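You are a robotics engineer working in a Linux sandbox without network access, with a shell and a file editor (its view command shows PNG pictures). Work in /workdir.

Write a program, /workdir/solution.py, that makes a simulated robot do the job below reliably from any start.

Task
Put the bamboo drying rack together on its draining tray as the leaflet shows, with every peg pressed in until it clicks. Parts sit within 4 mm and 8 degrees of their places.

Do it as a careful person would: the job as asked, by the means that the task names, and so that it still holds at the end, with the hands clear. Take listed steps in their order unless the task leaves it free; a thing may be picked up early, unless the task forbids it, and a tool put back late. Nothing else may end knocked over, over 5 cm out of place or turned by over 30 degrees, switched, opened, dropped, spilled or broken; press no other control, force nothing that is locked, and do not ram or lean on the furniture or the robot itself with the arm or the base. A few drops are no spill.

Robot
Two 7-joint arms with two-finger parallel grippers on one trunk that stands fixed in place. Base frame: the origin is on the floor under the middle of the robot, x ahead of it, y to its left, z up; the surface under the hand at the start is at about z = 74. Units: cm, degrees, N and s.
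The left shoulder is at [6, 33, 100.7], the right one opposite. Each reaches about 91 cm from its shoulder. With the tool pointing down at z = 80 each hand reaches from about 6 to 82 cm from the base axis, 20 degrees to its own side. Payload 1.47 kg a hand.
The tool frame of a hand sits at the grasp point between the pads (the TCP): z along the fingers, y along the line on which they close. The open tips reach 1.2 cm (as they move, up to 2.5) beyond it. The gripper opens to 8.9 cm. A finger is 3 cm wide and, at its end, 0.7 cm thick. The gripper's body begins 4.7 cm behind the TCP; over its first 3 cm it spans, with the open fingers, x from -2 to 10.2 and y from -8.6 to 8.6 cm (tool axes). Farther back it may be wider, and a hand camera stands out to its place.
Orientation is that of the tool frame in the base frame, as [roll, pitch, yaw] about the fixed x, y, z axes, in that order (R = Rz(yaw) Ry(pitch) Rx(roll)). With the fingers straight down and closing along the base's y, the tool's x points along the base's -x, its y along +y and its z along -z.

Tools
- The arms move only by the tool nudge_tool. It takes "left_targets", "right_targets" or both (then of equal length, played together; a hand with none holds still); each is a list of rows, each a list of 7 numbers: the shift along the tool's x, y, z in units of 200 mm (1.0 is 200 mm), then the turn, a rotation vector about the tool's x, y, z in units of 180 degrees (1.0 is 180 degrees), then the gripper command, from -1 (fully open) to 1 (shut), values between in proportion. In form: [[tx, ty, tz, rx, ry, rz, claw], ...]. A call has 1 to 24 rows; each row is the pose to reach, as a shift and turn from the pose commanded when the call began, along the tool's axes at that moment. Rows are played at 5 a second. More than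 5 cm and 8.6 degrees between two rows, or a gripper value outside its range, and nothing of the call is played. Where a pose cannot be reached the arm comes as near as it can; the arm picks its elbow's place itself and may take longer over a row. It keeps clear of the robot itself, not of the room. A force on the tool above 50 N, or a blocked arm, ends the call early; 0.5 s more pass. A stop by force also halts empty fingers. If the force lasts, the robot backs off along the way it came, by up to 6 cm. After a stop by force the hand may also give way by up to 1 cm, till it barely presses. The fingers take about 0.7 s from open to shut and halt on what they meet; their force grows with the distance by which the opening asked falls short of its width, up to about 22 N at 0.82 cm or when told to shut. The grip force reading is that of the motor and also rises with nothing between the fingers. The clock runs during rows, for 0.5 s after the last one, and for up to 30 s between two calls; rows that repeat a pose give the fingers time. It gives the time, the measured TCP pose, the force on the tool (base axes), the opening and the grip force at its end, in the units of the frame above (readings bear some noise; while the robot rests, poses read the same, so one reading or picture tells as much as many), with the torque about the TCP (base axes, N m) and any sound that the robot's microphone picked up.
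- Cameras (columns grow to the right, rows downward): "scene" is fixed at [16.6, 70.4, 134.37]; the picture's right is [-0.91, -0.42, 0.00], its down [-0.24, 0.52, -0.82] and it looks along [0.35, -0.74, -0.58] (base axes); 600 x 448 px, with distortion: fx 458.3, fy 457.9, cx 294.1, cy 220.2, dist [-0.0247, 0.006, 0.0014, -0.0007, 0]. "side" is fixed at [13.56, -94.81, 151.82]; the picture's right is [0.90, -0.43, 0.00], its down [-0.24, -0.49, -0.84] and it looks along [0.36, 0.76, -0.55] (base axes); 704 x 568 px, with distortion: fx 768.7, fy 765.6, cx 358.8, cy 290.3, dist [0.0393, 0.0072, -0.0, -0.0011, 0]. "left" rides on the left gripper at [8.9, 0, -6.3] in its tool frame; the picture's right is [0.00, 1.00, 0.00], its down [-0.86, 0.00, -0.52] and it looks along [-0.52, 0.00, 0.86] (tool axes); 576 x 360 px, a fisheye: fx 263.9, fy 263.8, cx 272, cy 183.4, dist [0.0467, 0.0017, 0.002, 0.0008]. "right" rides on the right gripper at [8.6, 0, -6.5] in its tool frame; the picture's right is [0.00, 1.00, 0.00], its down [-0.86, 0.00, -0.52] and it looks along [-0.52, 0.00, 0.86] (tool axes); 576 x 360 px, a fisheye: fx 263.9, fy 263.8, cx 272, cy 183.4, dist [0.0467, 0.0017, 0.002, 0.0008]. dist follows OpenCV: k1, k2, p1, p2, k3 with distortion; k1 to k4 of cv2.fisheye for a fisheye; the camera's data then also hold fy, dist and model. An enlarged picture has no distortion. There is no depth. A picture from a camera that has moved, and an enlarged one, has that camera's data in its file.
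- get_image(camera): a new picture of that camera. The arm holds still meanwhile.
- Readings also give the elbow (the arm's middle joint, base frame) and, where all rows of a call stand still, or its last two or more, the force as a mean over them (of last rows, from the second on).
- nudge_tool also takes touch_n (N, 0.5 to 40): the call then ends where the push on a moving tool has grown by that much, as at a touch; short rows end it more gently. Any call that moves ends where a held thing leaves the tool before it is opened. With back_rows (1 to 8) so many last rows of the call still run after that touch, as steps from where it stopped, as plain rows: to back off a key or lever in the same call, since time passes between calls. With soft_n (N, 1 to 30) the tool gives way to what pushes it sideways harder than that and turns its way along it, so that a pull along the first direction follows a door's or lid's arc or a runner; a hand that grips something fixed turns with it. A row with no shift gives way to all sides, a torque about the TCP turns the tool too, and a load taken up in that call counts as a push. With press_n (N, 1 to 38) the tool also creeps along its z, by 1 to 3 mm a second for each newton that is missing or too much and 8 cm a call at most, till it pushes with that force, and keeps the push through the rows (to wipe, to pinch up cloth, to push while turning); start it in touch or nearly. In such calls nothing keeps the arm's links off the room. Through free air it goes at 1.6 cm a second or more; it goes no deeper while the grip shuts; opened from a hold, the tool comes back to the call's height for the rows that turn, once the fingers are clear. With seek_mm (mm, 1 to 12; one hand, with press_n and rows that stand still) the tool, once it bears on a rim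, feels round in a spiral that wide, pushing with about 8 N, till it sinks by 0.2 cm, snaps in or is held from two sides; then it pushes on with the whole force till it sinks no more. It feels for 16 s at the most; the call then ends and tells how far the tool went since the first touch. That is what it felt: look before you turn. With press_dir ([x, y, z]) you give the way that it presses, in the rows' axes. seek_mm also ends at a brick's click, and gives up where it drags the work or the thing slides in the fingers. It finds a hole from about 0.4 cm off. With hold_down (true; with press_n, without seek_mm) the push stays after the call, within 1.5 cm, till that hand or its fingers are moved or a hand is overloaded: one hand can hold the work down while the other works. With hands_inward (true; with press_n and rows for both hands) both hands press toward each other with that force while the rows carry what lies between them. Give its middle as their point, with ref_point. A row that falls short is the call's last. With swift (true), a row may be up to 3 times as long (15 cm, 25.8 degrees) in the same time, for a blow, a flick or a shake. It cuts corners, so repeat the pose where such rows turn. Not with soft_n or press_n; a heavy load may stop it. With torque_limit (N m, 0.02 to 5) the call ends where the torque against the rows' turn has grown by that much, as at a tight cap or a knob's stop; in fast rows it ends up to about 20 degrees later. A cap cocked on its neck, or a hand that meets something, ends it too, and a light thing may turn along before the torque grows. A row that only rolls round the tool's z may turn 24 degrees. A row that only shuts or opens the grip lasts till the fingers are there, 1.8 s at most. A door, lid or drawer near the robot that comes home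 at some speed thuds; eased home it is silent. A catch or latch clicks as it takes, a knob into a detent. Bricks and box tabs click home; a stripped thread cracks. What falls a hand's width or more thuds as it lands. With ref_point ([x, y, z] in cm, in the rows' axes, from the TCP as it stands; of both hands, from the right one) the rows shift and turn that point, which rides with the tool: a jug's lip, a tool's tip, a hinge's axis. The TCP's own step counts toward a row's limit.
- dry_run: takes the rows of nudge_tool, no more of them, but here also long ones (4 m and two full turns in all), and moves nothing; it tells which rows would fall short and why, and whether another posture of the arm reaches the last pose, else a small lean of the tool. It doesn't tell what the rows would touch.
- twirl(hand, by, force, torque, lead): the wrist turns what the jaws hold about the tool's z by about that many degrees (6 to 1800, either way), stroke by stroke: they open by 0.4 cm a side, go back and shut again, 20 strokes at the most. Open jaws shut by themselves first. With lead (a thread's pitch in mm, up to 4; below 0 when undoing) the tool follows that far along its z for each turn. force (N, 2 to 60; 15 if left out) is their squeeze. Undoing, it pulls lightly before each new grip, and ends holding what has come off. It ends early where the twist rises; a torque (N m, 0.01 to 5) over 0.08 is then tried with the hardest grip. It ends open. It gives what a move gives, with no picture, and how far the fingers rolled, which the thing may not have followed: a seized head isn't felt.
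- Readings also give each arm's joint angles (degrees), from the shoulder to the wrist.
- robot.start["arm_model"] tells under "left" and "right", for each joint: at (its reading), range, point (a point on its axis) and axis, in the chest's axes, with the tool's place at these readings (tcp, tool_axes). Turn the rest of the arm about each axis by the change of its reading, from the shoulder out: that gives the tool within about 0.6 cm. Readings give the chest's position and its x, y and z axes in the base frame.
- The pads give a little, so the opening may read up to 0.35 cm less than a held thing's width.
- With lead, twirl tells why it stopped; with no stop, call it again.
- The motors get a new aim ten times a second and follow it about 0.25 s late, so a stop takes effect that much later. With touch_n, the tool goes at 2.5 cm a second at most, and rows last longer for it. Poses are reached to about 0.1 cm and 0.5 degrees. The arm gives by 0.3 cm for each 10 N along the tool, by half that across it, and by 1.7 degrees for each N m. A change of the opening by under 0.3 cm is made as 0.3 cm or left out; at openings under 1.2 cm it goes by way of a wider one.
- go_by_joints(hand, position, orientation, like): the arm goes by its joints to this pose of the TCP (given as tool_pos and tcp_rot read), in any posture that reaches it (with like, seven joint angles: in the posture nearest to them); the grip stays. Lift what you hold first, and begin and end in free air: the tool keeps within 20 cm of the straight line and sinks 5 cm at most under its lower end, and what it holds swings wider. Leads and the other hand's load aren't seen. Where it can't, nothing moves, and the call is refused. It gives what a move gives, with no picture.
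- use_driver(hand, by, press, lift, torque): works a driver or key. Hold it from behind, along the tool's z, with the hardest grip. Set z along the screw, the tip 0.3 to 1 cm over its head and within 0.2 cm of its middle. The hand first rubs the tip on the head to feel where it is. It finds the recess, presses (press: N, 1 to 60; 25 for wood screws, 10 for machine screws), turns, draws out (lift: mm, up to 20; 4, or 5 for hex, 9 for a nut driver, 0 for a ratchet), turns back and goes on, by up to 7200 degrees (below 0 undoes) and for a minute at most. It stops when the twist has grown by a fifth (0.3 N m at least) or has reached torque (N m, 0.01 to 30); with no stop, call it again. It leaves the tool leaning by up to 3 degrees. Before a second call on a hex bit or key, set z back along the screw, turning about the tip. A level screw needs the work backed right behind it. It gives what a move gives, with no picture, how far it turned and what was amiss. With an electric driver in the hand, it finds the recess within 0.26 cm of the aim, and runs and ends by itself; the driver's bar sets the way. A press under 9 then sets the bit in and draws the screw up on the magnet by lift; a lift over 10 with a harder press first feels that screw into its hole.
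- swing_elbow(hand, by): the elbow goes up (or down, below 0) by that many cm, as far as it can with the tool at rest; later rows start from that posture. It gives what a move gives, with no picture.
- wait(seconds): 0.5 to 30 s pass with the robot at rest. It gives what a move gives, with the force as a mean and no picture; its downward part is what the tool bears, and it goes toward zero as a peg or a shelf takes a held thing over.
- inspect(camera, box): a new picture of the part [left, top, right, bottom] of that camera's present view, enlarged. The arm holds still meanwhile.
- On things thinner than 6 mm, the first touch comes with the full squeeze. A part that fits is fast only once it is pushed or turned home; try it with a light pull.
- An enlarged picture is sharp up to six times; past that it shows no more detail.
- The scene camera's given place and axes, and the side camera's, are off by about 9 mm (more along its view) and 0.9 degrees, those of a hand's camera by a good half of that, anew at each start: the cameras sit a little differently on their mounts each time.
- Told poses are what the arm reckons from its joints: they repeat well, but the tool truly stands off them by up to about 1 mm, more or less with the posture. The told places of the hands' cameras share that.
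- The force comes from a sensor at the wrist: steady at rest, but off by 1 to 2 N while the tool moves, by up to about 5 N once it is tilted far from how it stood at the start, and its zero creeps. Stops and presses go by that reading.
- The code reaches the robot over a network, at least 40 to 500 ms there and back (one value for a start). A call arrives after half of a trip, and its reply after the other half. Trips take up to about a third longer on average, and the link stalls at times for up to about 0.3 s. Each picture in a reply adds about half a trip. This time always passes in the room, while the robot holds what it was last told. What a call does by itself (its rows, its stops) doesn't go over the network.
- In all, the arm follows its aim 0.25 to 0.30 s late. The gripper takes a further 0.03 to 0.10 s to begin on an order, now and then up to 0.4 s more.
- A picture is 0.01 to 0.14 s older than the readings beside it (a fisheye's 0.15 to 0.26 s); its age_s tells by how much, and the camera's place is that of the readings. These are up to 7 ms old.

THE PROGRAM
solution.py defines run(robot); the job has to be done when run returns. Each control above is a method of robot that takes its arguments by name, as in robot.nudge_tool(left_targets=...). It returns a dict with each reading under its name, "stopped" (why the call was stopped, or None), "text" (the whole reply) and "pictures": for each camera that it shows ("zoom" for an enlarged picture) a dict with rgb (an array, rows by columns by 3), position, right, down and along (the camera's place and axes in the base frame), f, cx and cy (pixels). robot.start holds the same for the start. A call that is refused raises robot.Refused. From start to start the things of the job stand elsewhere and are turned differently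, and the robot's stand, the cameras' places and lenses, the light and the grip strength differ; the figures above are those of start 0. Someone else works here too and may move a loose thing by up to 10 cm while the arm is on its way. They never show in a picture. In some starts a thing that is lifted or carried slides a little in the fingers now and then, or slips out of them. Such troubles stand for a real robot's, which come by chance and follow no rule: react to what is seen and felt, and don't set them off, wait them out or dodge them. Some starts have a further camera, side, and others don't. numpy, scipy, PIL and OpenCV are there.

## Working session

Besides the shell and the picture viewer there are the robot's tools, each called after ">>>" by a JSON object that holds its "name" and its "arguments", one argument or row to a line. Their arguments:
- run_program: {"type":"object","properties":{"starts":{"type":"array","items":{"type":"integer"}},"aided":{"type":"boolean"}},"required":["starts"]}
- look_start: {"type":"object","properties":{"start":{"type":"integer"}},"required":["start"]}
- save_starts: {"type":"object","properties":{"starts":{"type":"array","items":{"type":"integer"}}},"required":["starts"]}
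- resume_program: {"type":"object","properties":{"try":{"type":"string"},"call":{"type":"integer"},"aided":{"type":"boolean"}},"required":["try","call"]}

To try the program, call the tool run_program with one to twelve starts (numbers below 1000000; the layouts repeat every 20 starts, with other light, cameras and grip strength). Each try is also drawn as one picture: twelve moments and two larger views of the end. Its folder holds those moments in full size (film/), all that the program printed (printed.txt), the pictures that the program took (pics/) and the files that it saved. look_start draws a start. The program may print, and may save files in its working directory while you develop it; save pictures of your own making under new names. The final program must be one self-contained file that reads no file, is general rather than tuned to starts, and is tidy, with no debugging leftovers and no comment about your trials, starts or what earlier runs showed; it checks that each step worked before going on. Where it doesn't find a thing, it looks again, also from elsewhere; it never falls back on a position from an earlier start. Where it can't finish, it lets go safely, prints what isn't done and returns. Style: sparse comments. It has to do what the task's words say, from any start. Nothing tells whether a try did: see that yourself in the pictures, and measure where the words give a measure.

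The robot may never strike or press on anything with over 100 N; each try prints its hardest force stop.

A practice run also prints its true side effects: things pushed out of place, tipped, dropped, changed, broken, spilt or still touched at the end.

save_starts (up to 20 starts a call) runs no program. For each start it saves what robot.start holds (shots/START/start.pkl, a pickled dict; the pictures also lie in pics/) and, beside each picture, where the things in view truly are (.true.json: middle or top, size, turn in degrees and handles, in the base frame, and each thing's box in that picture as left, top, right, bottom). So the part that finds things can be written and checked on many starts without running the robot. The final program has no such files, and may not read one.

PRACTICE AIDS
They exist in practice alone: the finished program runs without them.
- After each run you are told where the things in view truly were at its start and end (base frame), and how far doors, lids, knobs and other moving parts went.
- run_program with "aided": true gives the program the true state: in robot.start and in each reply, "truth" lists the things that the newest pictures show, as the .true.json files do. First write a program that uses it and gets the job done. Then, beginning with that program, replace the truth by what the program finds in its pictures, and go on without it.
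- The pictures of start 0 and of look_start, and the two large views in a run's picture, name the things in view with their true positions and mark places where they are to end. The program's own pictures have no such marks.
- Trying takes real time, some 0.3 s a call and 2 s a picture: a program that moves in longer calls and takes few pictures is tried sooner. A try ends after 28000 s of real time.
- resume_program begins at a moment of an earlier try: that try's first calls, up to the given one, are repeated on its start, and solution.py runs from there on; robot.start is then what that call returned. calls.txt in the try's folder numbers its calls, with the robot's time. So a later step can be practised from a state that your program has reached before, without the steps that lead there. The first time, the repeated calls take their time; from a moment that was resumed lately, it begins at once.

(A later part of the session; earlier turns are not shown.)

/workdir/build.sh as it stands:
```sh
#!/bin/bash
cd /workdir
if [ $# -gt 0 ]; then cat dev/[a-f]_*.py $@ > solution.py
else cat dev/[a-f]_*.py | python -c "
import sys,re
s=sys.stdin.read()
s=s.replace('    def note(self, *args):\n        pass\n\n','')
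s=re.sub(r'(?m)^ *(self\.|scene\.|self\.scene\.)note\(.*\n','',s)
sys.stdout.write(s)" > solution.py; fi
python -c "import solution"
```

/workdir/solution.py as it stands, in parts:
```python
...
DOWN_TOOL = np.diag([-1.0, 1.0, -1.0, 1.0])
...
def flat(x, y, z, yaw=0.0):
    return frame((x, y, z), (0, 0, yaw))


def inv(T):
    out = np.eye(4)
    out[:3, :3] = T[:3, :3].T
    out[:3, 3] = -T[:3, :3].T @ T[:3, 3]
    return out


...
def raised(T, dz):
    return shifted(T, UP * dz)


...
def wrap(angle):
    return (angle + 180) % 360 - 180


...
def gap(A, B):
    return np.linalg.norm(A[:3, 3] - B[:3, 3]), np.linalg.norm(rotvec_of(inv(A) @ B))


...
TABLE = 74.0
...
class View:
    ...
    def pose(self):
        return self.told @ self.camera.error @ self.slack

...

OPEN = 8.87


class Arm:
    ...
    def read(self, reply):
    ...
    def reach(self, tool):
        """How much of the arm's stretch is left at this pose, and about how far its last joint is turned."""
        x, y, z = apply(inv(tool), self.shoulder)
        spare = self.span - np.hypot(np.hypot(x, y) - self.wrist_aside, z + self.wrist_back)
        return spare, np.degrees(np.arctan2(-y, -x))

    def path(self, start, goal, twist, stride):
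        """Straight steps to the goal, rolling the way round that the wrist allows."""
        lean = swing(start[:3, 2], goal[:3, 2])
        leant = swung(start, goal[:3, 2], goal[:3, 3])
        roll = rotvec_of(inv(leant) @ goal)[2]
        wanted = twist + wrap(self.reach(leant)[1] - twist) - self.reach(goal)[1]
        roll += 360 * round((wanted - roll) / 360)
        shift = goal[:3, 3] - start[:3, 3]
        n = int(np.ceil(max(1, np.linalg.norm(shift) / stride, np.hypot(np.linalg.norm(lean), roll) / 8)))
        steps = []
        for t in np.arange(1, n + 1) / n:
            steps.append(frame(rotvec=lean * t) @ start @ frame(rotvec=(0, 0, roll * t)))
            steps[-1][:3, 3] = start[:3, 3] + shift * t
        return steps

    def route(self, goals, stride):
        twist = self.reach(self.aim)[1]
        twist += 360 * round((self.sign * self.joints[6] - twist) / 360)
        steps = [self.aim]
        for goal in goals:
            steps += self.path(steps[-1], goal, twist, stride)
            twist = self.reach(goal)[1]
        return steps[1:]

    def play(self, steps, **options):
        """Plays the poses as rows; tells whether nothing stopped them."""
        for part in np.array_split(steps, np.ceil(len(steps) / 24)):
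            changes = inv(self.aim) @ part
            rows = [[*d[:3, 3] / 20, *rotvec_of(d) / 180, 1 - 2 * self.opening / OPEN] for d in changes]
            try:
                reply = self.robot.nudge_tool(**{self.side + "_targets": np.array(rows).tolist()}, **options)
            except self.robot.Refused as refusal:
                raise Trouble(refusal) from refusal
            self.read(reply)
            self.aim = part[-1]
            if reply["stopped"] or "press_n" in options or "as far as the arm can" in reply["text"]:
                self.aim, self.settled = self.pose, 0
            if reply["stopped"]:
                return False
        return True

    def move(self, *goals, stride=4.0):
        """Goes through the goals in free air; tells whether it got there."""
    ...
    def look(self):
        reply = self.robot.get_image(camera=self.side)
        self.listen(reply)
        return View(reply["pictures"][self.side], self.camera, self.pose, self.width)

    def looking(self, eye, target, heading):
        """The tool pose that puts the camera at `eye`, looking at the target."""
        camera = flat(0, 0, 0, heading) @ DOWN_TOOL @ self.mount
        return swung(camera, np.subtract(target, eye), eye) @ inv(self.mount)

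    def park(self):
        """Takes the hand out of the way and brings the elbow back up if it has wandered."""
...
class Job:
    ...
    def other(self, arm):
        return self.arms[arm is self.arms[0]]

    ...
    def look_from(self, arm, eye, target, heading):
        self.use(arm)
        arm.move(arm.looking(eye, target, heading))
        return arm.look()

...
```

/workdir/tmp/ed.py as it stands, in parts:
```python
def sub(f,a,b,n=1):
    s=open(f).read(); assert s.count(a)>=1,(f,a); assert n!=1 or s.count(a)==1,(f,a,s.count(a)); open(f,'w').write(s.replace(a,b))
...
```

>>> {"name": "run_program", "arguments": {
  "starts": [2100,2103,2105,2106,2108,2111,2112,2114,2115,2116,2117,2119]
}}

```text
start 2100: the program ran to its end; ended at 16 s after 5 calls; force stops 0; side effects: none; picture: runs/036_start2100/film.png
truly, at the start (base frame, cm): notched rail middle [38.6, -1.6, 75.6], turned -85.0 degrees; notched rail middle [45.3, 3.5, 75.6], turned -81.0 degrees; drilled slat middle [40.7, 29.5, 75.0], turned -1.0 degrees; drilled slat middle [46.4, 27.9, 75.0], turned -4.0 degrees; drilled slat middle [52.5, 25.6, 75.0], turned 4.0 degrees; drilled slat middle [57.8, 26.6, 75.0], turned 2.0 degrees; cup shelf middle [69.3, 24.1, 74.8], turned -84.0 degrees; chopstick cup middle [76.6, -10.2, 79.0], turned -35.0 degrees; bamboo peg middle [49.9, -25.8, 79.1], turned -81.0 degrees; bamboo peg middle [50.6, -30.2, 79.1], turned -81.0 degrees; bamboo peg middle [54.2, -25.0, 79.1], turned -81.0 degrees; bamboo peg middle [55.0, -29.5, 79.1], turned -81.0 degrees; bamboo peg middle [58.6, -24.3, 79.1], turned -81.0 degrees; bamboo peg middle [59.3, -28.8, 79.1], turned -81.0 degrees; bamboo peg middle [62.9, -23.6, 79.1], turned -81.0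 degrees; bamboo peg middle [63.7, -28.0, 79.1], turned -81.0 degrees
truly, at the end (base frame, cm): notched rail middle [38.6, -1.6, 75.6], turned -85.0 degrees; notched rail middle [45.3, 3.5, 75.6], turned -81.0 degrees; drilled slat middle [40.7, 29.5, 75.0], turned -1.0 degrees; drilled slat middle [46.4, 27.9, 75.0], turned -4.0 degrees; drilled slat middle [52.5, 25.6, 75.0], turned 4.0 degrees; drilled slat middle [57.8, 26.6, 75.0], turned 2.0 degrees; cup shelf middle [69.3, 24.1, 74.8], turned -84.0 degrees; chopstick cup middle [76.6, -10.2, 79.0], turned -35.0 degrees; bamboo peg middle [49.9, -25.8, 79.1], turned -81.0 degrees; bamboo peg middle [50.6, -30.2, 79.1], turned -81.0 degrees; bamboo peg middle [54.2, -25.0, 79.1], turned -81.0 degrees; bamboo peg middle [55.0, -29.5, 79.1], turned -81.0 degrees; bamboo peg middle [58.6, -24.3, 79.1], turned -81.0 degrees; bamboo peg middle [59.3, -28.8, 79.1], turned -81.0 degrees; bamboo peg middle [62.9, -23.6, 79.1], turned -81.0 degrees; bamboo peg middle [63.7, -28.0, 79.1], turned -81.0 degrees
Stopped: row 1 steps farther than a row can; nothing moved
Not done: far rail, near rail, slat 1, slat 2, slat 3, slat 4, cup shelf, far peg of slat 1, near peg of slat 1, far peg of slat 2, near peg of slat 2, far peg of slat 3, near peg of slat 3, far peg of slat 4, near peg of slat 4, cup
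real 16s 1 troubles

start 2103: the program ran to its end; ended at 585 s after 278 calls; force stops 0; side effects: none; picture: runs/036_start2103/film.png
truly, at the start (base frame, cm): notched rail middle [39.0, 2.2, 75.6], turned -96.0 degrees; notched rail middle [45.4, -1.6, 75.6], turned -82.0 degrees; drilled slat middle [39.2, 30.8, 75.0], turned 0.0 degrees; drilled slat middle [44.5, 28.3, 75.0], turned 13.0 degrees; drilled slat middle [50.2, 27.7, 75.0], turned 2.0 degrees; drilled slat middle [61.7, 28.6, 75.0], turned -16.0 degrees; cup shelf middle [70.9, 26.4, 74.8], turned -3.0 degrees; chopstick cup middle [71.3, -25.3, 79.0], turned 33.0 degrees; bamboo peg middle [47.3, -19.6, 79.1], turned -93.0 degrees; bamboo peg middle [47.1, -24.1, 79.1], turned -93.0 degrees; bamboo peg middle [51.7, -19.9, 79.1], turned -93.0 degrees; bamboo peg middle [51.5, -24.3, 79.1], turned -93.0 degrees; bamboo peg middle [56.1, -20.1, 79.1], turned -93.0 degrees; bamboo peg middle [55.9, -24.6, 79.1], turned -93.0 degrees; bamboo peg middle [60.5, -20.3, 79.1], turned -93.0 degrees; bamboo peg middle [60.3, -24.8, 79.1], turned -93.0 degrees
truly, at the end (base frame, cm): notched rail middle [66.2, 1.3, 76.0], turned -90.0 degrees; notched rail middle [54.2, 1.3, 76.0], turned -90.0 degrees; drilled slat middle [60.1, -1.3, 77.2], turned 90.0 degrees; drilled slat middle [60.3, 11.9, 77.2], turned 90.0 degrees; drilled slat middle [60.1, 3.1, 77.2], turned 90.0 degrees; drilled slat middle [60.1, 7.5, 77.2], turned -90.0 degrees; cup shelf middle [60.2, -7.5, 77.0], turned 90.0 degrees; chopstick cup middle [60.3, -7.5, 79.4], turned 51.0 degrees; bamboo peg middle [63.1, 7.5, 81.5], turned -40.0 degrees; bamboo peg middle [57.1, -1.3, 81.5], turned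 -75.0 degrees; bamboo peg middle [57.1, 3.1, 81.5], turned -75.0 degrees; bamboo peg middle [63.1, -1.3, 81.5], turned -62.0 degrees; bamboo peg middle [63.3, 11.9, 81.5], turned -51.0 degrees; bamboo peg middle [57.3, 12.0, 81.5], turned 45.0 degrees; bamboo peg middle [57.1, 7.5, 81.5], turned -64.0 degrees; bamboo peg middle [63.1, 3.1, 81.5], turned -75.0 degrees
The rack is assembled.
real 1143s 0 troubles

start 2105: the program ran to its end; ended at 738 s after 319 calls; force stops 0; side effects: none; picture: runs/036_start2105/film.png
truly, at the start (base frame, cm): notched rail middle [39.2, 8.3, 75.6], turned -96.0 degrees; notched rail middle [46.0, 7.1, 75.6], turned -95.0 degrees; drilled slat middle [38.9, 32.9, 75.0], turned -10.0 degrees; drilled slat middle [45.8, 35.5, 75.0], turned -1.0 degrees; drilled slat middle [50.9, 34.7, 75.0], turned 8.0 degrees; drilled slat middle [57.5, 34.2, 75.0], turned 11.0 degrees; cup shelf middle [65.0, 32.0, 74.8], turned -2.0 degrees; chopstick cup middle [75.6, -22.5, 79.0], turned 148.0 degrees; bamboo peg middle [40.9, -16.8, 79.1], turned -83.0 degrees; bamboo peg middle [41.4, -21.3, 79.1], turned -83.0 degrees; bamboo peg middle [45.2, -16.3, 79.1], turned -83.0 degrees; bamboo peg middle [45.7, -20.8, 79.1], turned -83.0 degrees; bamboo peg middle [49.6, -15.8, 79.1], turned -83.0 degrees; bamboo peg middle [50.1, -20.3, 79.1], turned -83.0 degrees; bamboo peg middle [54.0, -15.3, 79.1], turned -83.0 degrees; bamboo peg middle [54.5, -19.8, 79.1], turned -83.0 degrees
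truly, at the end (base frame, cm): notched rail middle [66.1, 6.3, 76.0], turned -90.0 degrees; notched rail middle [54.1, 6.3, 76.0], turned -90.0 degrees; drilled slat middle [60.2, 17.0, 77.2], turned -90.0 degrees; drilled slat middle [60.1, 3.7, 77.2], turned -90.0 degrees; drilled slat middle [60.1, 8.1, 77.2], turned 90.0 degrees; drilled slat middle [60.1, 12.5, 77.2], turned 90.0 degrees; cup shelf middle [60.1, -2.4, 77.0], turned -90.0 degrees; chopstick cup middle [60.2, -2.5, 79.4], turned 130.0 degrees; bamboo peg middle [57.1, 3.8, 81.5], turned -77.0 degrees; bamboo peg middle [63.1, 3.7, 81.5], turned -66.0 degrees; bamboo peg middle [57.1, 12.5, 81.5], turned 43.0 degrees; bamboo peg middle [63.1, 12.5, 81.5], turned -77.0 degrees; bamboo peg middle [63.2, 17.0, 81.5], turned -16.0 degrees; bamboo peg middle [57.1, 8.2, 81.5], turned 43.0 degrees; bamboo peg middle [57.2, 17.0, 81.5], turned -54.0 degrees; bamboo peg middle [63.1, 8.1, 81.5], turned -5.0 degrees
The rack is assembled.
real 1392s 1 troubles

start 2106: the program ran to its end; ended at 630 s after 311 calls; force stops 0; side effects: none; picture: runs/036_start2106/film.png
truly, at the start (base frame, cm): notched rail middle [36.0, 14.1, 75.6], turned 92.0 degrees; notched rail middle [43.6, 2.1, 75.6], turned 74.0 degrees; drilled slat middle [40.7, 29.8, 75.0], turned -6.0 degrees; drilled slat middle [46.3, 27.2, 75.0], turned 6.0 degrees; drilled slat middle [52.3, 28.3, 75.0], turned 4.0 degrees; drilled slat middle [58.5, 29.1, 75.0], turned -1.0 degrees; cup shelf middle [68.5, 29.0, 74.8], turned 2.0 degrees; chopstick cup middle [58.9, -22.3, 79.0], turned -78.0 degrees; bamboo peg middle [38.5, -19.6, 79.1], turned -90.0 degrees; bamboo peg middle [38.5, -24.1,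 79.1], turned -90.0 degrees; bamboo peg middle [42.9, -19.7, 79.1], turned -90.0 degrees; bamboo peg middle [42.9, -24.2, 79.1], turned -90.0 degrees; bamboo peg middle [47.3, -19.7, 79.1], turned -90.0 degrees; bamboo peg middle [47.3, -24.2, 79.1], turned -90.0 degrees; bamboo peg middle [51.7, -19.7, 79.1], turned -90.0 degrees; bamboo peg middle [51.7, -24.2, 79.1], turned -90.0 degrees
truly, at the end (base frame, cm): notched rail middle [54.2, 1.4, 76.0], turned -90.0 degrees; notched rail middle [66.2, 1.4, 76.0], turned -90.0 degrees; drilled slat middle [60.2, -1.2, 77.2], turned -90.0 degrees; drilled slat middle [60.3, 12.0, 77.2], turned 90.0 degrees; drilled slat middle [60.2, 7.6, 77.2], turned 90.0 degrees; drilled slat middle [60.2, 3.2, 77.2], turned 90.0 degrees; cup shelf middle [60.1, -7.4, 77.0], turned 90.0 degrees; chopstick cup middle [60.2, -7.4, 79.4], turned -72.0 degrees; bamboo peg middle [57.2, -1.2, 81.5], turned -85.0 degrees; bamboo peg middle [63.2, -1.2, 81.5], turned 2.0 degrees; bamboo peg middle [57.2, 7.6, 81.5], turned -72.0 degrees; bamboo peg middle [57.2, 3.2, 81.5], turned -72.0 degrees; bamboo peg middle [63.2, 3.2, 81.5], turned -85.0 degrees; bamboo peg middle [57.2, 12.0, 81.5], turned 48.0 degrees; bamboo peg middle [63.2, 12.0, 81.5], turned -60.0 degrees; bamboo peg middle [63.2, 7.6, 81.5], turned -24.0 degrees
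The rack is assembled.
real 1283s 0 troubles

start 2108: the program ran to its end; ended at 650 s after 298 calls; force stops 0; side effects: none; picture: runs/036_start2108/film.png
truly, at the start (base frame, cm): notched rail middle [50.7, -3.0, 75.6], turned 92.0 degrees; notched rail middle [55.9, -3.3, 75.6], turned -84.0 degrees; drilled slat middle [49.4, 27.3, 75.0], turned 1.0 degrees; drilled slat middle [55.4, 26.3, 75.0], turned 17.0 degrees; drilled slat middle [64.9, 28.4, 75.0], turned -15.0 degrees; drilled slat middle [71.5, 26.0, 75.0], turned 177.0 degrees; cup shelf middle [81.4, 26.5, 74.8], turned -166.0 degrees; chopstick cup middle [83.1, -21.2, 79.0], turned 27.0 degrees; bamboo peg middle [61.9, -23.6, 79.1], turned -69.0 degrees; bamboo peg middle [63.5, -27.8, 79.1], turned -69.0 degrees; bamboo peg middle [66.0, -22.0, 79.1], turned -69.0 degrees; bamboo peg middle [67.6, -26.2, 79.1], turned -69.0 degrees; bamboo peg middle [70.1, -20.4, 79.1], turned -69.0 degrees; bamboo peg middle [71.7, -24.6, 79.1], turned -69.0 degrees; bamboo peg middle [74.2, -18.8, 79.1], turned -69.0 degrees; bamboo peg middle [75.8, -23.0, 79.1], turned -69.0 degrees
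truly, at the end (base frame, cm): notched rail middle [64.2, 1.3, 76.0], turned -90.0 degrees; notched rail middle [76.2, 1.3, 76.0], turned -90.0 degrees; drilled slat middle [70.1, 3.1, 77.2], turned 90.0 degrees; drilled slat middle [70.1, 11.9, 77.2], turned 90.0 degrees; drilled slat middle [70.1, 7.5, 77.2], turned -90.0 degrees; drilled slat middle [70.1, -1.3, 77.2], turned -90.0 degrees; cup shelf middle [70.2, -7.5, 77.0], turned -90.0 degrees; chopstick cup middle [70.2, -7.5, 79.4], turned 45.0 degrees; bamboo peg middle [73.1, 11.9, 81.5], turned -3.0 degrees; bamboo peg middle [67.1, -1.3, 81.5], turned -27.0 degrees; bamboo peg middle [73.1, 7.5, 81.5], turned 10.0 degrees; bamboo peg middle [73.1, -1.3, 81.5], turned -50.0 degrees; bamboo peg middle [73.1, 3.1, 81.5], turned 9.0 degrees; bamboo peg middle [67.1, 3.1, 81.5], turned 10.0 degrees; bamboo peg middle [67.1, 11.9, 81.5], turned -26.0 degrees; bamboo peg middle [67.1, 7.5, 81.5], turned -50.0 degrees
The rack is assembled.
real 1267s 0 troubles

start 2111: the program ran to its end; ended at 614 s after 305 calls; force stops 0; side effects: none; picture: runs/036_start2111/film.png
truly, at the start (base frame, cm): notched rail middle [48.9, 3.8, 75.6], turned -91.0 degrees; notched rail middle [57.2, 2.7, 75.6], turned -91.0 degrees; drilled slat middle [50.4, 33.8, 75.0], turned -178.0 degrees; drilled slat middle [55.5, 29.3, 75.0], turned -9.0 degrees; drilled slat middle [61.6, 35.9, 75.0], turned -6.0 degrees; drilled slat middle [71.3, 32.3, 75.0], turned -9.0 degrees; cup shelf middle [79.9, 32.8, 74.8], turned -178.0 degrees; chopstick cup middle [75.9, -16.2, 79.0], turned 115.0 degrees; bamboo peg middle [48.9, -16.8, 79.1], turned -81.0 degrees; bamboo peg middle [49.6, -21.2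, 79.1], turned -81.0 degrees; bamboo peg middle [53.3, -16.1, 79.1], turned -81.0 degrees; bamboo peg middle [54.0, -20.5, 79.1], turned -81.0 degrees; bamboo peg middle [57.6, -15.4, 79.1], turned -81.0 degrees; bamboo peg middle [58.3, -19.9, 79.1], turned -81.0 degrees; bamboo peg middle [62.0, -14.7, 79.1], turned -81.0 degrees; bamboo peg middle [62.7, -19.2, 79.1], turned -81.0 degrees
truly, at the end (base frame, cm): notched rail middle [76.1, 6.4, 76.0], turned -90.0 degrees; notched rail middle [64.1, 6.4, 76.0], turned -90.0 degrees; drilled slat middle [70.1, 3.8, 77.2], turned -90.0 degrees; drilled slat middle [70.0, 8.2, 77.2], turned -90.0 degrees; drilled slat middle [70.1, 17.0, 77.2], turned -90.0 degrees; drilled slat middle [70.0, 12.6, 77.2], turned -90.0 degrees; cup shelf middle [70.1, -2.4, 77.0], turned -90.0 degrees; chopstick cup middle [70.0, -2.4, 79.4], turned 133.0 degrees; bamboo peg middle [67.1, 3.8, 81.5], turned -14.0 degrees; bamboo peg middle [73.1, 3.8, 81.5], turned -51.0 degrees; bamboo peg middle [73.0, 12.6, 81.5], turned -1.0 degrees; bamboo peg middle [73.0, 8.2, 81.5], turned -50.0 degrees; bamboo peg middle [67.1, 17.0, 81.5], turned -99.0 degrees; bamboo peg middle [67.0, 12.6, 81.5], turned -14.0 degrees; bamboo peg middle [73.1, 17.0, 81.5], turned -75.0 degrees; bamboo peg middle [67.0, 8.2, 81.5], turned -26.0 degrees
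The rack is assembled.
real 1220s 0 troubles

start 2112: the program ran to its end; ended at 610 s after 296 calls; force stops 0; side effects: none; picture: runs/036_start2112/film.png
truly, at the start (base frame, cm): notched rail middle [45.1, 6.3, 75.6], turned -90.0 degrees; notched rail middle [48.3, 7.4, 75.6], turned 89.0 degrees; drilled slat middle [41.5, 24.3, 75.0], turned -179.0 degrees; drilled slat middle [48.7, 31.6, 75.0], turned 5.0 degrees; drilled slat middle [56.7, 35.1, 75.0], turned -177.0 degrees; drilled slat middle [63.5, 35.4, 75.0], turned -10.0 degrees; cup shelf middle [80.2, 29.3, 74.8], turned -172.0 degrees; chopstick cup middle [68.2, -15.5, 79.0], turned 2.0 degrees; bamboo peg middle [47.9, -15.2, 79.1], turned -118.0 degrees; bamboo peg middle [45.8, -19.1, 79.1], turned -118.0 degrees; bamboo peg middle [51.8, -17.2, 79.1], turned -118.0 degrees; bamboo peg middle [49.7, -21.2, 79.1], turned -118.0 degrees; bamboo peg middle [55.7, -19.3, 79.1], turned -118.0 degrees; bamboo peg middle [53.6, -23.3, 79.1], turned -118.0 degrees; bamboo peg middle [59.6, -21.4, 79.1], turned -118.0 degrees; bamboo peg middle [57.5, -25.3, 79.1], turned -118.0 degrees
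truly, at the end (base frame, cm): notched rail middle [71.2, 6.3, 76.0], turned -90.0 degrees; notched rail middle [59.2, 6.3, 76.0], turned -90.0 degrees; drilled slat middle [65.1, 16.9, 77.2], turned -90.0 degrees; drilled slat middle [65.2, 8.1, 77.2], turned 90.0 degrees; drilled slat middle [65.2, 3.8, 77.2], turned -90.0 degrees; drilled slat middle [65.2, 12.5, 77.2], turned -90.0 degrees; cup shelf middle [65.2, -2.5, 77.0], turned -90.0 degrees; chopstick cup middle [65.3, -2.5, 79.4], turned 20.0 degrees; bamboo peg middle [68.1, 8.1, 81.6], turned -63.0 degrees; bamboo peg middle [62.1, 8.1, 81.5], turned -76.0 degrees; bamboo peg middle [68.1, 12.5, 81.5], turned -64.0 degrees; bamboo peg middle [62.2, 12.5, 81.5], turned -77.0 degrees; bamboo peg middle [68.1, 16.9, 81.5], turned -40.0 degrees; bamboo peg middle [62.1, 16.9, 81.5], turned -17.0 degrees; bamboo peg middle [68.2, 3.8, 81.5], turned -77.0 degrees; bamboo peg middle [62.2, 3.8, 81.5], turned -100.0 degrees
The rack is assembled.
real 1250s 0 troubles

start 2114: the program ran to its end; ended at 607 s after 274 calls; force stops 0; side effects: none; picture: runs/036_start2114/film.png
truly, at the start (base frame, cm): notched rail middle [35.6, 1.6, 75.6], turned -88.0 degrees; notched rail middle [40.6, 5.8, 75.6], turned -85.0 degrees; drilled slat middle [34.8, 27.9, 75.0], turned 1.0 degrees; drilled slat middle [40.6, 33.9, 75.0], turned 170.0 degrees; drilled slat middle [46.4, 33.7, 75.0], turned -5.0 degrees; drilled slat middle [70.9, 18.1, 75.0], turned 8.0 degrees; cup shelf middle [56.8, 32.5, 74.8], turned -4.0 degrees; chopstick cup middle [71.9, -20.6, 79.0], turned -93.0 degrees; bamboo peg middle [45.5, -19.8, 79.1], turned -88.0 degrees; bamboo peg middle [45.7,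 -24.3, 79.1], turned -88.0 degrees; bamboo peg middle [49.9, -19.6, 79.1], turned -88.0 degrees; bamboo peg middle [50.0, -24.1, 79.1], turned -88.0 degrees; bamboo peg middle [54.3, -19.4, 79.1], turned -88.0 degrees; bamboo peg middle [54.4, -23.9, 79.1], turned -88.0 degrees; bamboo peg middle [58.7, -19.2, 79.1], turned -88.0 degrees; bamboo peg middle [58.8, -23.7, 79.1], turned -88.0 degrees
truly, at the end (base frame, cm): notched rail middle [49.2, 6.3, 76.0], turned -90.0 degrees; notched rail middle [61.2, 6.4, 76.0], turned -90.0 degrees; drilled slat middle [55.1, 8.1, 77.2], turned 90.0 degrees; drilled slat middle [55.3, 12.5, 77.2], turned 90.0 degrees; drilled slat middle [55.2, 3.8, 77.2], turned -90.0 degrees; drilled slat middle [55.3, 17.0, 77.2], turned 90.0 degrees; cup shelf middle [55.2, -2.4, 77.0], turned -90.0 degrees; chopstick cup middle [55.2, -2.4, 79.4], turned -75.0 degrees; bamboo peg middle [52.3, 12.5, 81.5], turned -69.0 degrees; bamboo peg middle [58.1, 8.1, 81.5], turned -57.0 degrees; bamboo peg middle [52.3, 17.0, 81.5], turned 63.0 degrees; bamboo peg middle [58.3, 12.5, 81.5], turned 39.0 degrees; bamboo peg middle [58.2, 3.8, 81.5], turned -69.0 degrees; bamboo peg middle [52.2, 3.8, 81.5], turned -68.0 degrees; bamboo peg middle [58.3, 17.0, 81.5], turned 26.0 degrees; bamboo peg middle [52.1, 8.1, 81.5], turned -57.0 degrees
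The rack is assembled.
real 1161s 0 troubles

start 2115: the program ran to its end; ended at 656 s after 280 calls; force stops 0; side effects: none; picture: runs/036_start2115/film.png
truly, at the start (base frame, cm): notched rail middle [50.8, -25.2, 75.6], turned -10.0 degrees; notched rail middle [39.0, 5.2, 75.6], turned -94.0 degrees; drilled slat middle [34.2, 33.0, 75.0], turned 1.0 degrees; drilled slat middle [37.9, 30.1, 75.0], turned 1.0 degrees; drilled slat middle [46.5, 36.2, 75.0], turned -174.0 degrees; drilled slat middle [51.0, 31.8, 75.0], turned 1.0 degrees; cup shelf middle [58.2, 32.6, 74.8], turned -180.0 degrees; chopstick cup middle [59.2, -14.3, 79.0], turned 48.0 degrees; bamboo peg middle [34.3, -12.7, 79.1], turned -96.0 degrees; bamboo peg middle [33.8, -17.2, 79.1], turned -96.0 degrees; bamboo peg middle [38.7, -13.2, 79.1], turned -96.0 degrees; bamboo peg middle [38.2, -17.7, 79.1], turned -96.0 degrees; bamboo peg middle [43.1, -13.7, 79.1], turned -96.0 degrees; bamboo peg middle [42.6, -18.2, 79.1], turned -96.0 degrees; bamboo peg middle [47.4, -14.2, 79.1], turned -96.0 degrees; bamboo peg middle [46.9, -18.7, 79.1], turned -96.0 degrees
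truly, at the end (base frame, cm): notched rail middle [49.2, 6.3, 76.0], turned -90.0 degrees; notched rail middle [61.2, 6.3, 76.0], turned -90.0 degrees; drilled slat middle [55.2, 3.7, 77.2], turned 90.0 degrees; drilled slat middle [55.2, 8.2, 77.2], turned 90.0 degrees; drilled slat middle [55.1, 16.9, 77.2], turned 90.0 degrees; drilled slat middle [55.2, 12.5, 77.2], turned 90.0 degrees; cup shelf middle [55.2, -2.4, 77.0], turned -90.0 degrees; chopstick cup middle [55.3, -2.4, 79.4], turned 66.0 degrees; bamboo peg middle [52.1, 3.8, 81.5], turned -104.0 degrees; bamboo peg middle [52.2, 12.5, 81.5], turned -90.0 degrees; bamboo peg middle [58.2, 12.5, 81.5], turned 4.0 degrees; bamboo peg middle [58.1, 16.9, 81.5], turned 6.0 degrees; bamboo peg middle [52.2, 8.2, 81.5], turned -78.0 degrees; bamboo peg middle [58.2, 8.2, 81.5], turned -78.0 degrees; bamboo peg middle [52.1, 16.9, 81.5], turned -66.0 degrees; bamboo peg middle [58.2, 3.7, 81.5], turned -79.0 degrees
The rack is assembled.
real 1297s 0 troubles

start 2116: the program ran to its end; ended at 649 s after 297 calls; force stops 0; side effects: none; picture: runs/036_start2116/film.png
truly, at the start (base frame, cm): notched rail middle [34.1, 3.9, 75.6], turned 90.0 degrees; notched rail middle [41.1, 7.4, 75.6], turned -83.0 degrees; drilled slat middle [34.6, 33.7, 75.0], turned -166.0 degrees; drilled slat middle [41.7, 31.4, 75.0], turned -2.0 degrees; drilled slat middle [47.1, 32.7, 75.0], turned 9.0 degrees; drilled slat middle [55.3, 32.0, 75.0], turned -1.0 degrees; cup shelf middle [67.0, 36.0, 74.8], turned 99.0 degrees; chopstick cup middle [62.1, -15.1, 79.0], turned 93.0 degrees; bamboo peg middle [35.8, -14.5, 79.1], turned -108.0 degrees; bamboo peg middle [34.4, -18.7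, 79.1], turned -108.0 degrees; bamboo peg middle [40.0, -15.8, 79.1], turned -108.0 degrees; bamboo peg middle [38.6, -20.1, 79.1], turned -108.0 degrees; bamboo peg middle [44.1, -17.2, 79.1], turned -108.0 degrees; bamboo peg middle [42.8, -21.4, 79.1], turned -108.0 degrees; bamboo peg middle [48.3, -18.5, 79.1], turned -108.0 degrees; bamboo peg middle [47.0, -22.8, 79.1], turned -108.0 degrees
truly, at the end (base frame, cm): notched rail middle [49.2, 6.3, 76.0], turned -90.0 degrees; notched rail middle [61.2, 6.3, 76.0], turned -90.0 degrees; drilled slat middle [55.3, 17.0, 77.2], turned -90.0 degrees; drilled slat middle [55.2, 3.8, 77.2], turned 90.0 degrees; drilled slat middle [55.2, 12.5, 77.2], turned 90.0 degrees; drilled slat middle [55.2, 8.2, 77.2], turned 90.0 degrees; cup shelf middle [55.2, -2.5, 77.0], turned 90.0 degrees; chopstick cup middle [55.1, -2.5, 79.4], turned 104.0 degrees; bamboo peg middle [52.2, 3.8, 81.5], turned -102.0 degrees; bamboo peg middle [58.1, 3.8, 81.5], turned -104.0 degrees; bamboo peg middle [58.2, 8.2, 81.5], turned -91.0 degrees; bamboo peg middle [52.2, 8.2, 81.5], turned -78.0 degrees; bamboo peg middle [58.3, 17.0, 81.5], turned 16.0 degrees; bamboo peg middle [52.3, 17.0, 81.5], turned 30.0 degrees; bamboo peg middle [58.2, 12.5, 81.5], turned 3.0 degrees; bamboo peg middle [52.2, 12.5, 81.5], turned -78.0 degrees
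The rack is assembled.
real 1252s 1 troubles

start 2117: the program ran to its end; ended at 1094 s after 362 calls; force stops 0; side effects: none; picture: runs/036_start2117/film.png
truly, at the start (base frame, cm): notched rail middle [39.0, -7.9, 75.6], turned -81.0 degrees; notched rail middle [31.7, -2.2, 75.6], turned 93.0 degrees; drilled slat middle [36.4, 20.5, 75.0], turned 1.0 degrees; drilled slat middle [40.8, 16.8, 75.0], turned 5.0 degrees; drilled slat middle [45.3, 21.3, 75.0], turned 2.0 degrees; drilled slat middle [50.4, 19.3, 75.0], turned 1.0 degrees; cup shelf middle [62.7, 21.5, 74.8], turned -88.0 degrees; chopstick cup middle [38.7, -39.5, 79.0], turned -57.0 degrees; bamboo peg middle [36.5, -28.0, 79.1], turned -90.0 degrees; bamboo peg middle [36.5, -32.5, 79.1], turned -90.0 degrees; bamboo peg middle [40.9, -28.0, 79.1], turned -90.0 degrees; bamboo peg middle [40.9, -32.5, 79.1], turned -90.0 degrees; bamboo peg middle [45.3, -28.0, 79.1], turned -90.0 degrees; bamboo peg middle [45.3, -32.5, 79.1], turned -90.0 degrees; bamboo peg middle [49.7, -28.0, 79.1], turned -90.0 degrees; bamboo peg middle [49.7, -32.5, 79.1], turned -90.0 degrees
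truly, at the end (base frame, cm): notched rail middle [61.2, -8.8, 76.0], turned -90.0 degrees; notched rail middle [49.2, -8.8, 76.0], turned -90.0 degrees; drilled slat middle [55.2, -2.5, 77.2], turned 90.0 degrees; drilled slat middle [55.2, 1.9, 77.2], turned 90.0 degrees; drilled slat middle [55.2, -6.9, 77.2], turned 90.0 degrees; drilled slat middle [55.2, -11.4, 77.2], turned 90.0 degrees; cup shelf middle [55.3, -17.6, 77.0], turned -90.0 degrees; chopstick cup middle [55.3, -17.5, 79.4], turned -26.0 degrees; bamboo peg middle [52.2, -6.9, 81.5], turned -60.0 degrees; bamboo peg middle [52.1, -11.3, 81.6], turned -72.0 degrees; bamboo peg middle [58.2, -6.9, 81.5], turned -72.0 degrees; bamboo peg middle [58.2, -11.3, 81.5], turned -72.0 degrees; bamboo peg middle [58.2, -2.5, 81.5], turned -60.0 degrees; bamboo peg middle [52.2, -2.5, 81.5], turned -60.0 degrees; bamboo peg middle [58.2, 1.9, 81.5], turned -60.0 degrees; bamboo peg middle [52.2, 1.9, 81.5], turned -60.0 degrees
The rack is assembled.
real 1978s 1 troubles

start 2119: the program ran to its end; ended at 691 s after 284 calls; force stops 0; side effects: none; picture: runs/036_start2119/film.png
truly, at the start (base frame, cm): notched rail middle [35.0, -2.6, 75.6], turned 81.0 degrees; notched rail middle [42.3, -4.9, 75.6], turned -89.0 degrees; drilled slat middle [35.8, 21.7, 75.0], turned -166.0 degrees; drilled slat middle [42.3, 21.1, 75.0], turned -2.0 degrees; drilled slat middle [47.8, 21.6, 75.0], turned -1.0 degrees; drilled slat middle [56.9, 22.0, 75.0], turned 168.0 degrees; cup shelf middle [70.8, 27.6, 74.8], turned -99.0 degrees; chopstick cup middle [36.6, -36.0, 79.0], turned 145.0 degrees; bamboo peg middle [38.0, -25.0, 79.1], turned -84.0 degrees; bamboo peg middle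 [38.5, -29.5, 79.1], turned -84.0 degrees; bamboo peg middle [42.4, -24.5, 79.1], turned -84.0 degrees; bamboo peg middle [42.9, -29.0, 79.1], turned -84.0 degrees; bamboo peg middle [46.8, -24.1, 79.1], turned -84.0 degrees; bamboo peg middle [47.3, -28.5, 79.1], turned -84.0 degrees; bamboo peg middle [51.2, -23.6, 79.1], turned -84.0 degrees; bamboo peg middle [51.6, -28.1, 79.1], turned -84.0 degrees
truly, at the end (base frame, cm): notched rail middle [49.2, -3.5, 76.0], turned -90.0 degrees; notched rail middle [61.2, -3.5, 76.0], turned -90.0 degrees; drilled slat middle [55.2, 7.1, 77.2], turned -90.0 degrees; drilled slat middle [55.2, 2.7, 77.2], turned 90.0 degrees; drilled slat middle [55.2, -1.7, 77.2], turned 90.0 degrees; drilled slat middle [55.2, -6.1, 77.2], turned 90.0 degrees; cup shelf middle [55.2, -12.3, 77.0], turned -90.0 degrees; chopstick cup middle [55.2, -12.3, 79.4], turned 175.0 degrees; bamboo peg middle [52.2, -1.7, 81.5], turned -66.0 degrees; bamboo peg middle [52.2, -6.1, 81.5], turned -55.0 degrees; bamboo peg middle [58.2, -6.1, 81.5], turned -78.0 degrees; bamboo peg middle [58.2, 2.7, 81.5], turned -54.0 degrees; bamboo peg middle [52.2, 2.7, 81.5], turned -66.0 degrees; bamboo peg middle [58.2, -1.7, 81.5], turned -55.0 degrees; bamboo peg middle [58.2, 7.1, 81.5], turned -66.0 degrees; bamboo peg middle [52.2, 7.1, 81.5], turned -42.0 degrees
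The rack is assembled.
real 1320s 0 troubles
```

```bash
cd /workdir; cat runs/036_start2100/log.txt | cut -c1-420; cat runs/036_start2100/calls.txt; grep -n TROUBLE runs/036_*/log.txt; grep -c REFUSED runs/0[23]*/log.txt | grep -v ":0"; grep -h "as far as the arm can" runs/03*/log.txt | cut -c1-330 | head -20
```

```text
  #1 t4 l 14r  p[37.92, 42.02, 106.0] F[-0.2, 0.0, 0.2] w8.88 g0 J[10.0, -31.0, -20.0, 128.0, -10.0, 81.0, -95.0] 
  #2 t8 r 20r  p[55.87, -35.2, 98.96] F[0.0, 0.1, 0.0] w8.88 g0 J[115.0, -12.0, -112.0, 107.0, -12.0, 69.0, -14.0] 
  #3 t13 r 20r  p[55.83, -35.25, 98.93] F[0.2, 0.2, 0.2] w8.88 g0 J[129.0, -7.0, -130.0, 108.0, -6.0, 68.0, 142.0] 
  #4 t15 r 20r  p[55.85, -35.21, 98.89] F[-0.1, 0.3, -0.1] w8.88 g0 J[164.0, -5.0, -166.0, 108.0, -1.0, 68.0, 176.0] right hand out of reach, approached as far as the arm can: row 5 (row 5: joint 7 at its end (1 is at the shoulder); short by 0.0 cm and 3.0 degrees)
REFUSED nudge_tool row 1 steps farther than a row can; nothing moved
TROUBLE in survey: row 1 steps farther than a row can; nothing moved
1 3.6 s nudge_tool
2 8.5 s nudge_tool
3 13.3 s nudge_tool
4 15.3 s nudge_tool
runs/036_start2100/log.txt:6:TROUBLE in survey: row 1 steps farther than a row can; nothing moved
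runs/036_start2105/log.txt:81:TROUBLE in place: the part slipped out
runs/036_start2116/log.txt:561:TROUBLE in travel: the part slipped out
runs/036_start2117/log.txt:371:TROUBLE in take: the fingers met something
runs/036_start2100/log.txt:1
  #4 t15 r 20r  p[55.85, -35.21, 98.89] F[-0.1, 0.3, -0.1] w8.88 g0 J[164.0, -5.0, -166.0, 108.0, -1.0, 68.0, 176.0] right hand out of reach, approached as far as the arm can: row 5 (row 5: joint 7 at its end (1 is at the shoulder); short by 0.0 cm and 3.0 degrees)
```

View /workdir/runs/036_start2100/film.png

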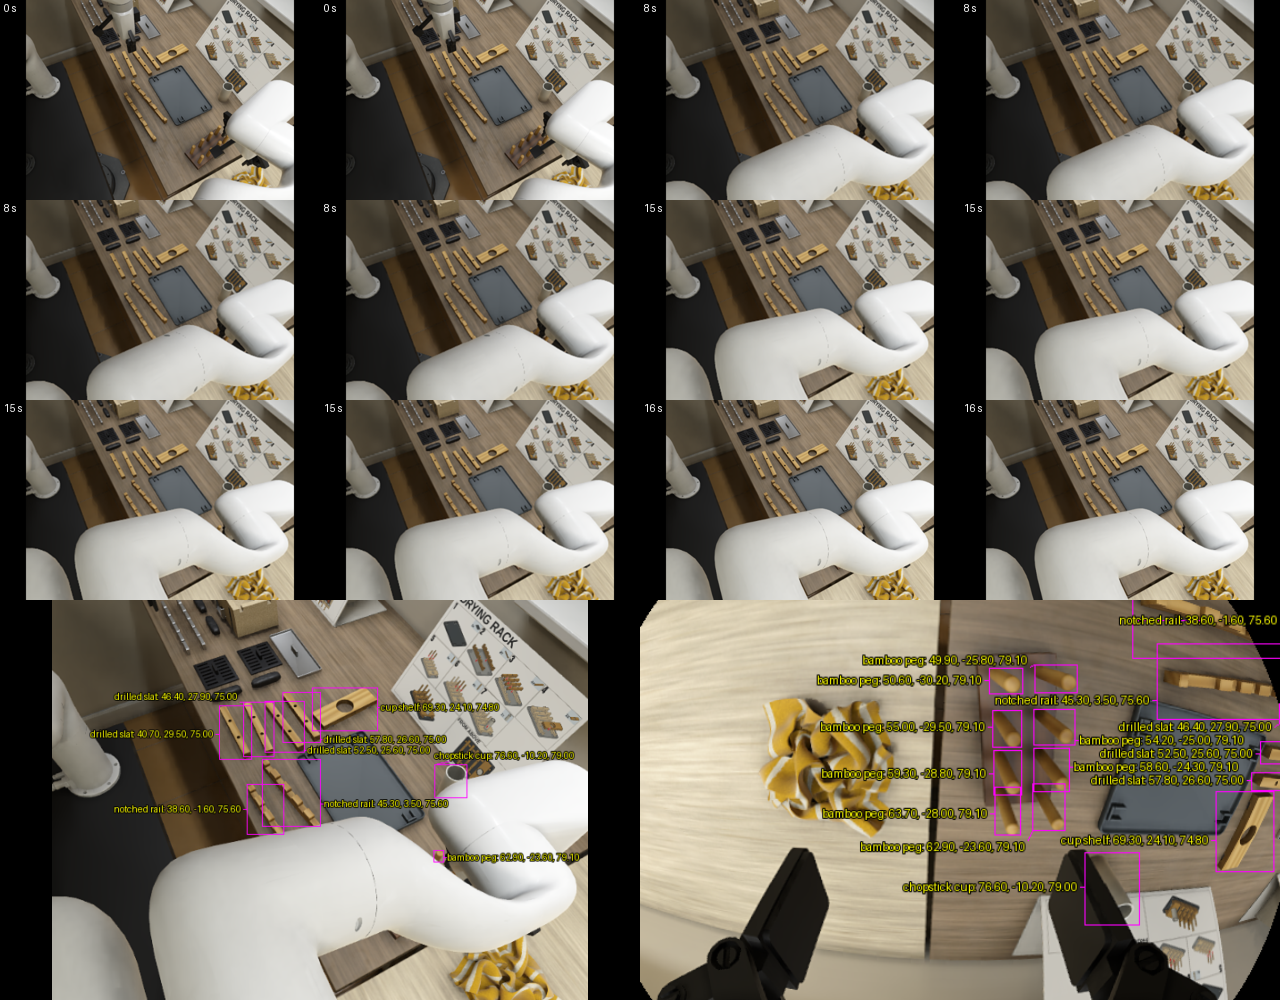

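>>> {"name": "save_starts", "arguments": {
  "starts": [2100]
}}

```text
shots/2100: start.pkl, pics/000_scene.true.json, pics/000_right.true.json, pics/000_left.true.json, pics/000_side.true.json
```

```bash
cd /workdir; export OMP_NUM_THREADS=1; ls shots | tr '\n' ' '; cat > tmp/t71.py <<'E'
import pickle,glob,sys,numpy as np
sys.path.insert(0,'.')
from solution import *
class R: pass
for f in sorted(glob.glob('shots/*/start.pkl'),key=lambda f:int(f.split('/')[1])):
    r=R(); r.start=pickle.load(open(f,'rb'))
    out=[]
    for side in ('left','right'):
        a=Arm(r,side)
        out.append(f"{np.round(a.pose[:3,3]).astype(int).tolist()} J{np.round(a.joints).astype(int).tolist()} tw{a.reach(a.pose)[1]:.0f} vs {a.sign*a.joints[6]:.0f}")
    print(f.split('/')[1],*out)
print(r.start['arm_model']['right']['range'])
E
python tmp/t71.py; grep -h "^  #[123] " runs/0[23]*/log.txt | grep -E "^  #[12] " | awk '{print $3,$4}' | sort | uniq -c | sort -k2,2 -k3,3n | tr '\n' ';'
```

```text
0 1 10 11 12 13 14 15 16 17 18 19 2 2100 3 4 5 6 7 8 9 0 [43, 18, 107] J[39, -17, -14, 116, -4, 80, -154] tw-158 vs -154 [41, -21, 107] J[79, -34, -45, 121, -24, 85, -139] tw162 vs 139
1 [43, 18, 106] J[39, -17, -14, 118, -4, 79, -154] tw-158 vs -154 [57, -32, 98] J[111, -43, -88, 103, -43, 82, -149] tw179 vs 149
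2 [43, 18, 104] J[39, -17, -15, 122, -4, 75, -154] tw-158 vs -154 [44, -13, 99] J[42, -8, -13, 122, -2, 66, -151] tw152 vs 151
3 [44, 13, 101] J[48, -8, -19, 119, -3, 69, -150] tw-152 vs -150 [35, -61, 99] J[-41, -14, -3, 127, -1, 67, 136] tw-135 vs -136
4 [42, 20, 103] J[38, -20, -16, 126, -6, 73, -155] tw-160 vs -155 [46, -66, 108] J[-27, 8, -14, 89, 2, 83, 139] tw-140 vs -139
5 [48, 24, 101] J[36, -9, -22, 118, -4, 70, -165] tw-168 vs -165 [38, -9, 106] J[48, -16, -10, 117, -3, 79, -141] tw144 vs 141
6 [54, 20, 98] J[122, -31, -92, 107, -33, 74, -141] tw-165 vs -141 [43, -17, 104] J[83, -23, -50, 119, -18, 77, -140] tw156 vs 140
7 [37, 11, 108] J[61, -20, -21, 117, -7, 82, -138] tw-146 vs -138 [40, -23, 108] J[78, -37, -44, 121, -25, 88, -139] tw164 vs 139
8 [44, 15, 101] J[40, -11, -13, 121, -3, 70, -152] tw-154 vs -152 [48, -29, 98] J[80, -26, -66, 123, -25, 70, -154] tw174 vs 154
9 [45, 12, 105] J[41, -8, -12, 113, -2, 75, -150] tw-152 vs -150 [48, -29, 102] J[70, -22, -56, 120, -19, 74, -158] tw174 vs 158
10 [43, 16, 103] J[40, -14, -14, 121, -3, 72, -153] tw-156 vs -153 [42, -20, 105] J[81, -32, -48, 121, -23, 82, -138] tw160 vs 138
11 [46, 19, 105] J[69, -16, -44, 115, -11, 77, -151] tw-161 vs -151 [44, -14, 100] J[53, -10, -24, 121, -4, 68, -150] tw153 vs 150
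12 [44, 15, 107] J[65, -15, -35, 113, -8, 80, -147] tw-154 vs -147 [48, -19, 98] J[77, -10, -56, 122, -10, 65, -154] tw162 vs 154
13 [45, 12, 100] J[32, -6, -3, 119, 0, 67, -151] tw-151 vs -151 [52, -32, 103] J[-84, 34, 104, 108, -33, 83, -152] tw178 vs 152
14 [44, 15, 106] J[40, -12, -13, 114, -3, 77, -152] tw-154 vs -152 [44, -13, 101] J[54, -10, -25, 119, -4, 69, -149] tw153 vs 149
15 [42, 19, 106] J[39, -18, -15, 119, -5, 78, -154] tw-159 vs -154 [58, -23, 99] J[-54, 40, 86, 98, -41, 81, -141] tw169 vs 141
16 [54, 33, 98] J[104, -44, -83, 110, -44, 81, -147] tw-180 vs -147 [43, -17, 105] J[85, -25, -50, 118, -20, 80, -139] tw157 vs 139
17 [39, 4, 105] J[35, -8, 5, 112, 1, 76, -139] tw-139 vs -139 [46, -36, 99] J[76, -44, -63, 125, -39, 81, -152] tw-175 vs 152
18 [38, 8, 106] J[43, -13, -5, 115, -1, 78, -141] tw-142 vs -141 [44, -30, 106] J[68, -34, -49, 120, -25, 84, -152] tw176 vs 152
19 [51, 19, 98] J[10, 0, 7, 115, 0, 65, -163] tw-163 vs -163 [45, -29, 101] J[69, -31, -53, 126, -25, 76, -153] tw175 vs 153
2100 [43, 16, 102] J[40, -13, -14, 122, -3, 71, -153] tw-155 vs -153 [56, -35, 99] J[104, -40, -87, 105, -40, 80, -154] tw-177 vs 154
[[-175.0, 175.0], [-116.0, 118.0], [-175.0, 175.0], [-3.0, 181.0], [-175.0, 175.0], [-95.0, 178.0], [-175.0, 175.0]]
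     19 l 0r;     76 l 14r;     49 r 14r;      2 r 18r;      6 r 20r;
```

```bash
cd /workdir; export OMP_NUM_THREADS=1; python - <<'E'
exec(open('tmp/ed.py').read())
sub(D,'''    def path(self, start, goal, twist, stride):
        """Straight steps to the goal, rolling the way round that the wrist allows."""''','''    def path(self, start, goal, twist, last_twist, stride):
        """Straight steps to the goal, rolling the way round that takes the wrist from one twist to the other."""''')
sub(D,'''- twist) - self.reach(goal)[1]
''','''- twist) - last_twist
''')
sub(D,'''            steps += self.path(steps[-1], goal, twist, stride)
            twist = self.reach(goal)[1]
''','''            there = self.reach(goal)[1]
            if abs(wrap(there - twist)) < 10:  # no whole turn for a wrist that stays as it is
                there = twist + wrap(there - twist)
            steps += self.path(steps[-1], goal, twist, there, stride)
            twist = there
''')
sub(D,'''            changes = inv(self.aim) @ part
''','''            if np.any(np.array(gap(self.aim, part[0])) > ROW_LIMITS):  # the rows before fell short
                return False
            changes = inv(self.aim) @ part
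''')
sub(D,'''OPEN = 8.87
''','''OPEN = 8.87
ROW_LIMITS = 4.95, 8.55
''')
sub(F,'''        arm.move(arm.looking(eye, target, heading))
        return arm.look()''','''        tool = arm.looking(eye, target, heading)
        if not arm.move(tool):
            arm.park()
            arm.move(tool)
        return arm.look()''')
E
./build.sh dev/z_debug.py; cat > tmp/t72.py <<'E'
import pickle,glob,sys,numpy as np
sys.path.insert(0,'.')
from solution import *
class R: pass
rows=[]
for f in sorted(glob.glob('shots/*/start.pkl'),key=lambda f:int(f.split('/')[1])):
    r=R(); r.start=pickle.load(open(f,'rb'))
    out=[]
    for side in ('left','right'):
        a=Arm(r,side)
        home = flat(38, 42 * a.sign, TABLE + 32, 90 * a.sign) @ DOWN_TOOL
        st=a.route([raised(a.aim, max(0, TABLE + 24 - a.aim[2, 3])), home],4)
        out.append(len(st))
    rows.append((f.split('/')[1],*out))
print(rows)
E
python tmp/t72.py
```

```text
[('0', 13, 13), ('1', 13, 13), ('2', 13, 13), ('3', 13, 35), ('4', 13, 35), ('5', 13, 13), ('6', 13, 13), ('7', 13, 13), ('8', 13, 13), ('9', 13, 13), ('10', 13, 13), ('11', 13, 13), ('12', 13, 13), ('13', 13, 13), ('14', 13, 13), ('15', 13, 13), ('16', 13, 13), ('17', 13, 13), ('18', 13, 13), ('19', 13, 13), ('2100', 13, 13)]
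```

>>> {"name": "save_starts", "arguments": {
  "starts": [3000,3001,3002,3003,3004,3005,3006,3007,3008,3009,3010,3011,3012,3013,3014,3015,3016,3017,3018,3019]
}}

```text
shots/3000: start.pkl, pics/000_scene.true.json, pics/000_right.true.json, pics/000_left.true.json, pics/000_side.true.json
shots/3001: start.pkl, pics/000_scene.true.json, pics/000_right.true.json, pics/000_left.true.json, pics/000_side.true.json
shots/3002: start.pkl, pics/000_scene.true.json, pics/000_right.true.json, pics/000_left.true.json, pics/000_side.true.json
shots/3003: start.pkl, pics/000_scene.true.json, pics/000_right.true.json, pics/000_left.true.json, pics/000_side.true.json
shots/3004: start.pkl, pics/000_scene.true.json, pics/000_right.true.json, pics/000_left.true.json, pics/000_side.true.json
shots/3005: start.pkl, pics/000_scene.true.json, pics/000_right.true.json, pics/000_left.true.json, pics/000_side.true.json
shots/3006: start.pkl, pics/000_scene.true.json, pics/000_right.true.json, pics/000_left.true.json, pics/000_side.true.json
shots/3007: start.pkl, pics/000_scene.true.json, pics/000_right.true.json, pics/000_left.true.json, pics/000_side.true.json
shots/3008: start.pkl, pics/000_scene.true.json, pics/000_right.true.json, pics/000_left.true.json, pics/000_side.true.json
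shots/3009: start.pkl, pics/000_scene.true.json, pics/000_right.true.json, pics/000_left.true.json, pics/000_side.true.json
shots/3010: start.pkl, pics/000_scene.true.json, pics/000_right.true.json, pics/000_left.true.json, pics/000_side.true.json
shots/3011: start.pkl, pics/000_scene.true.json, pics/000_right.true.json, pics/000_left.true.json, pics/000_side.true.json
shots/3012: start.pkl, pics/000_scene.true.json, pics/000_right.true.json, pics/000_left.true.json, pics/000_side.true.json
shots/3013: start.pkl, pics/000_scene.true.json, pics/000_right.true.json, pics/000_left.true.json, pics/000_side.true.json
shots/3014: start.pkl, pics/000_scene.true.json, pics/000_right.true.json, pics/000_left.true.json, pics/000_side.true.json
shots/3015: start.pkl, pics/000_scene.true.json, pics/000_right.true.json, pics/000_left.true.json, pics/000_side.true.json
shots/3016: start.pkl, pics/000_scene.true.json, pics/000_right.true.json, pics/000_left.true.json, pics/000_side.true.json
shots/3017: start.pkl, pics/000_scene.true.json, pics/000_right.true.json, pics/000_left.true.json, pics/000_side.true.json
shots/3018: start.pkl, pics/000_scene.true.json, pics/000_right.true.json, pics/000_left.true.json, pics/000_side.true.json
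shots/3019: start.pkl, pics/000_scene.true.json, pics/000_right.true.json, pics/000_left.true.json, pics/000_side.true.json
```

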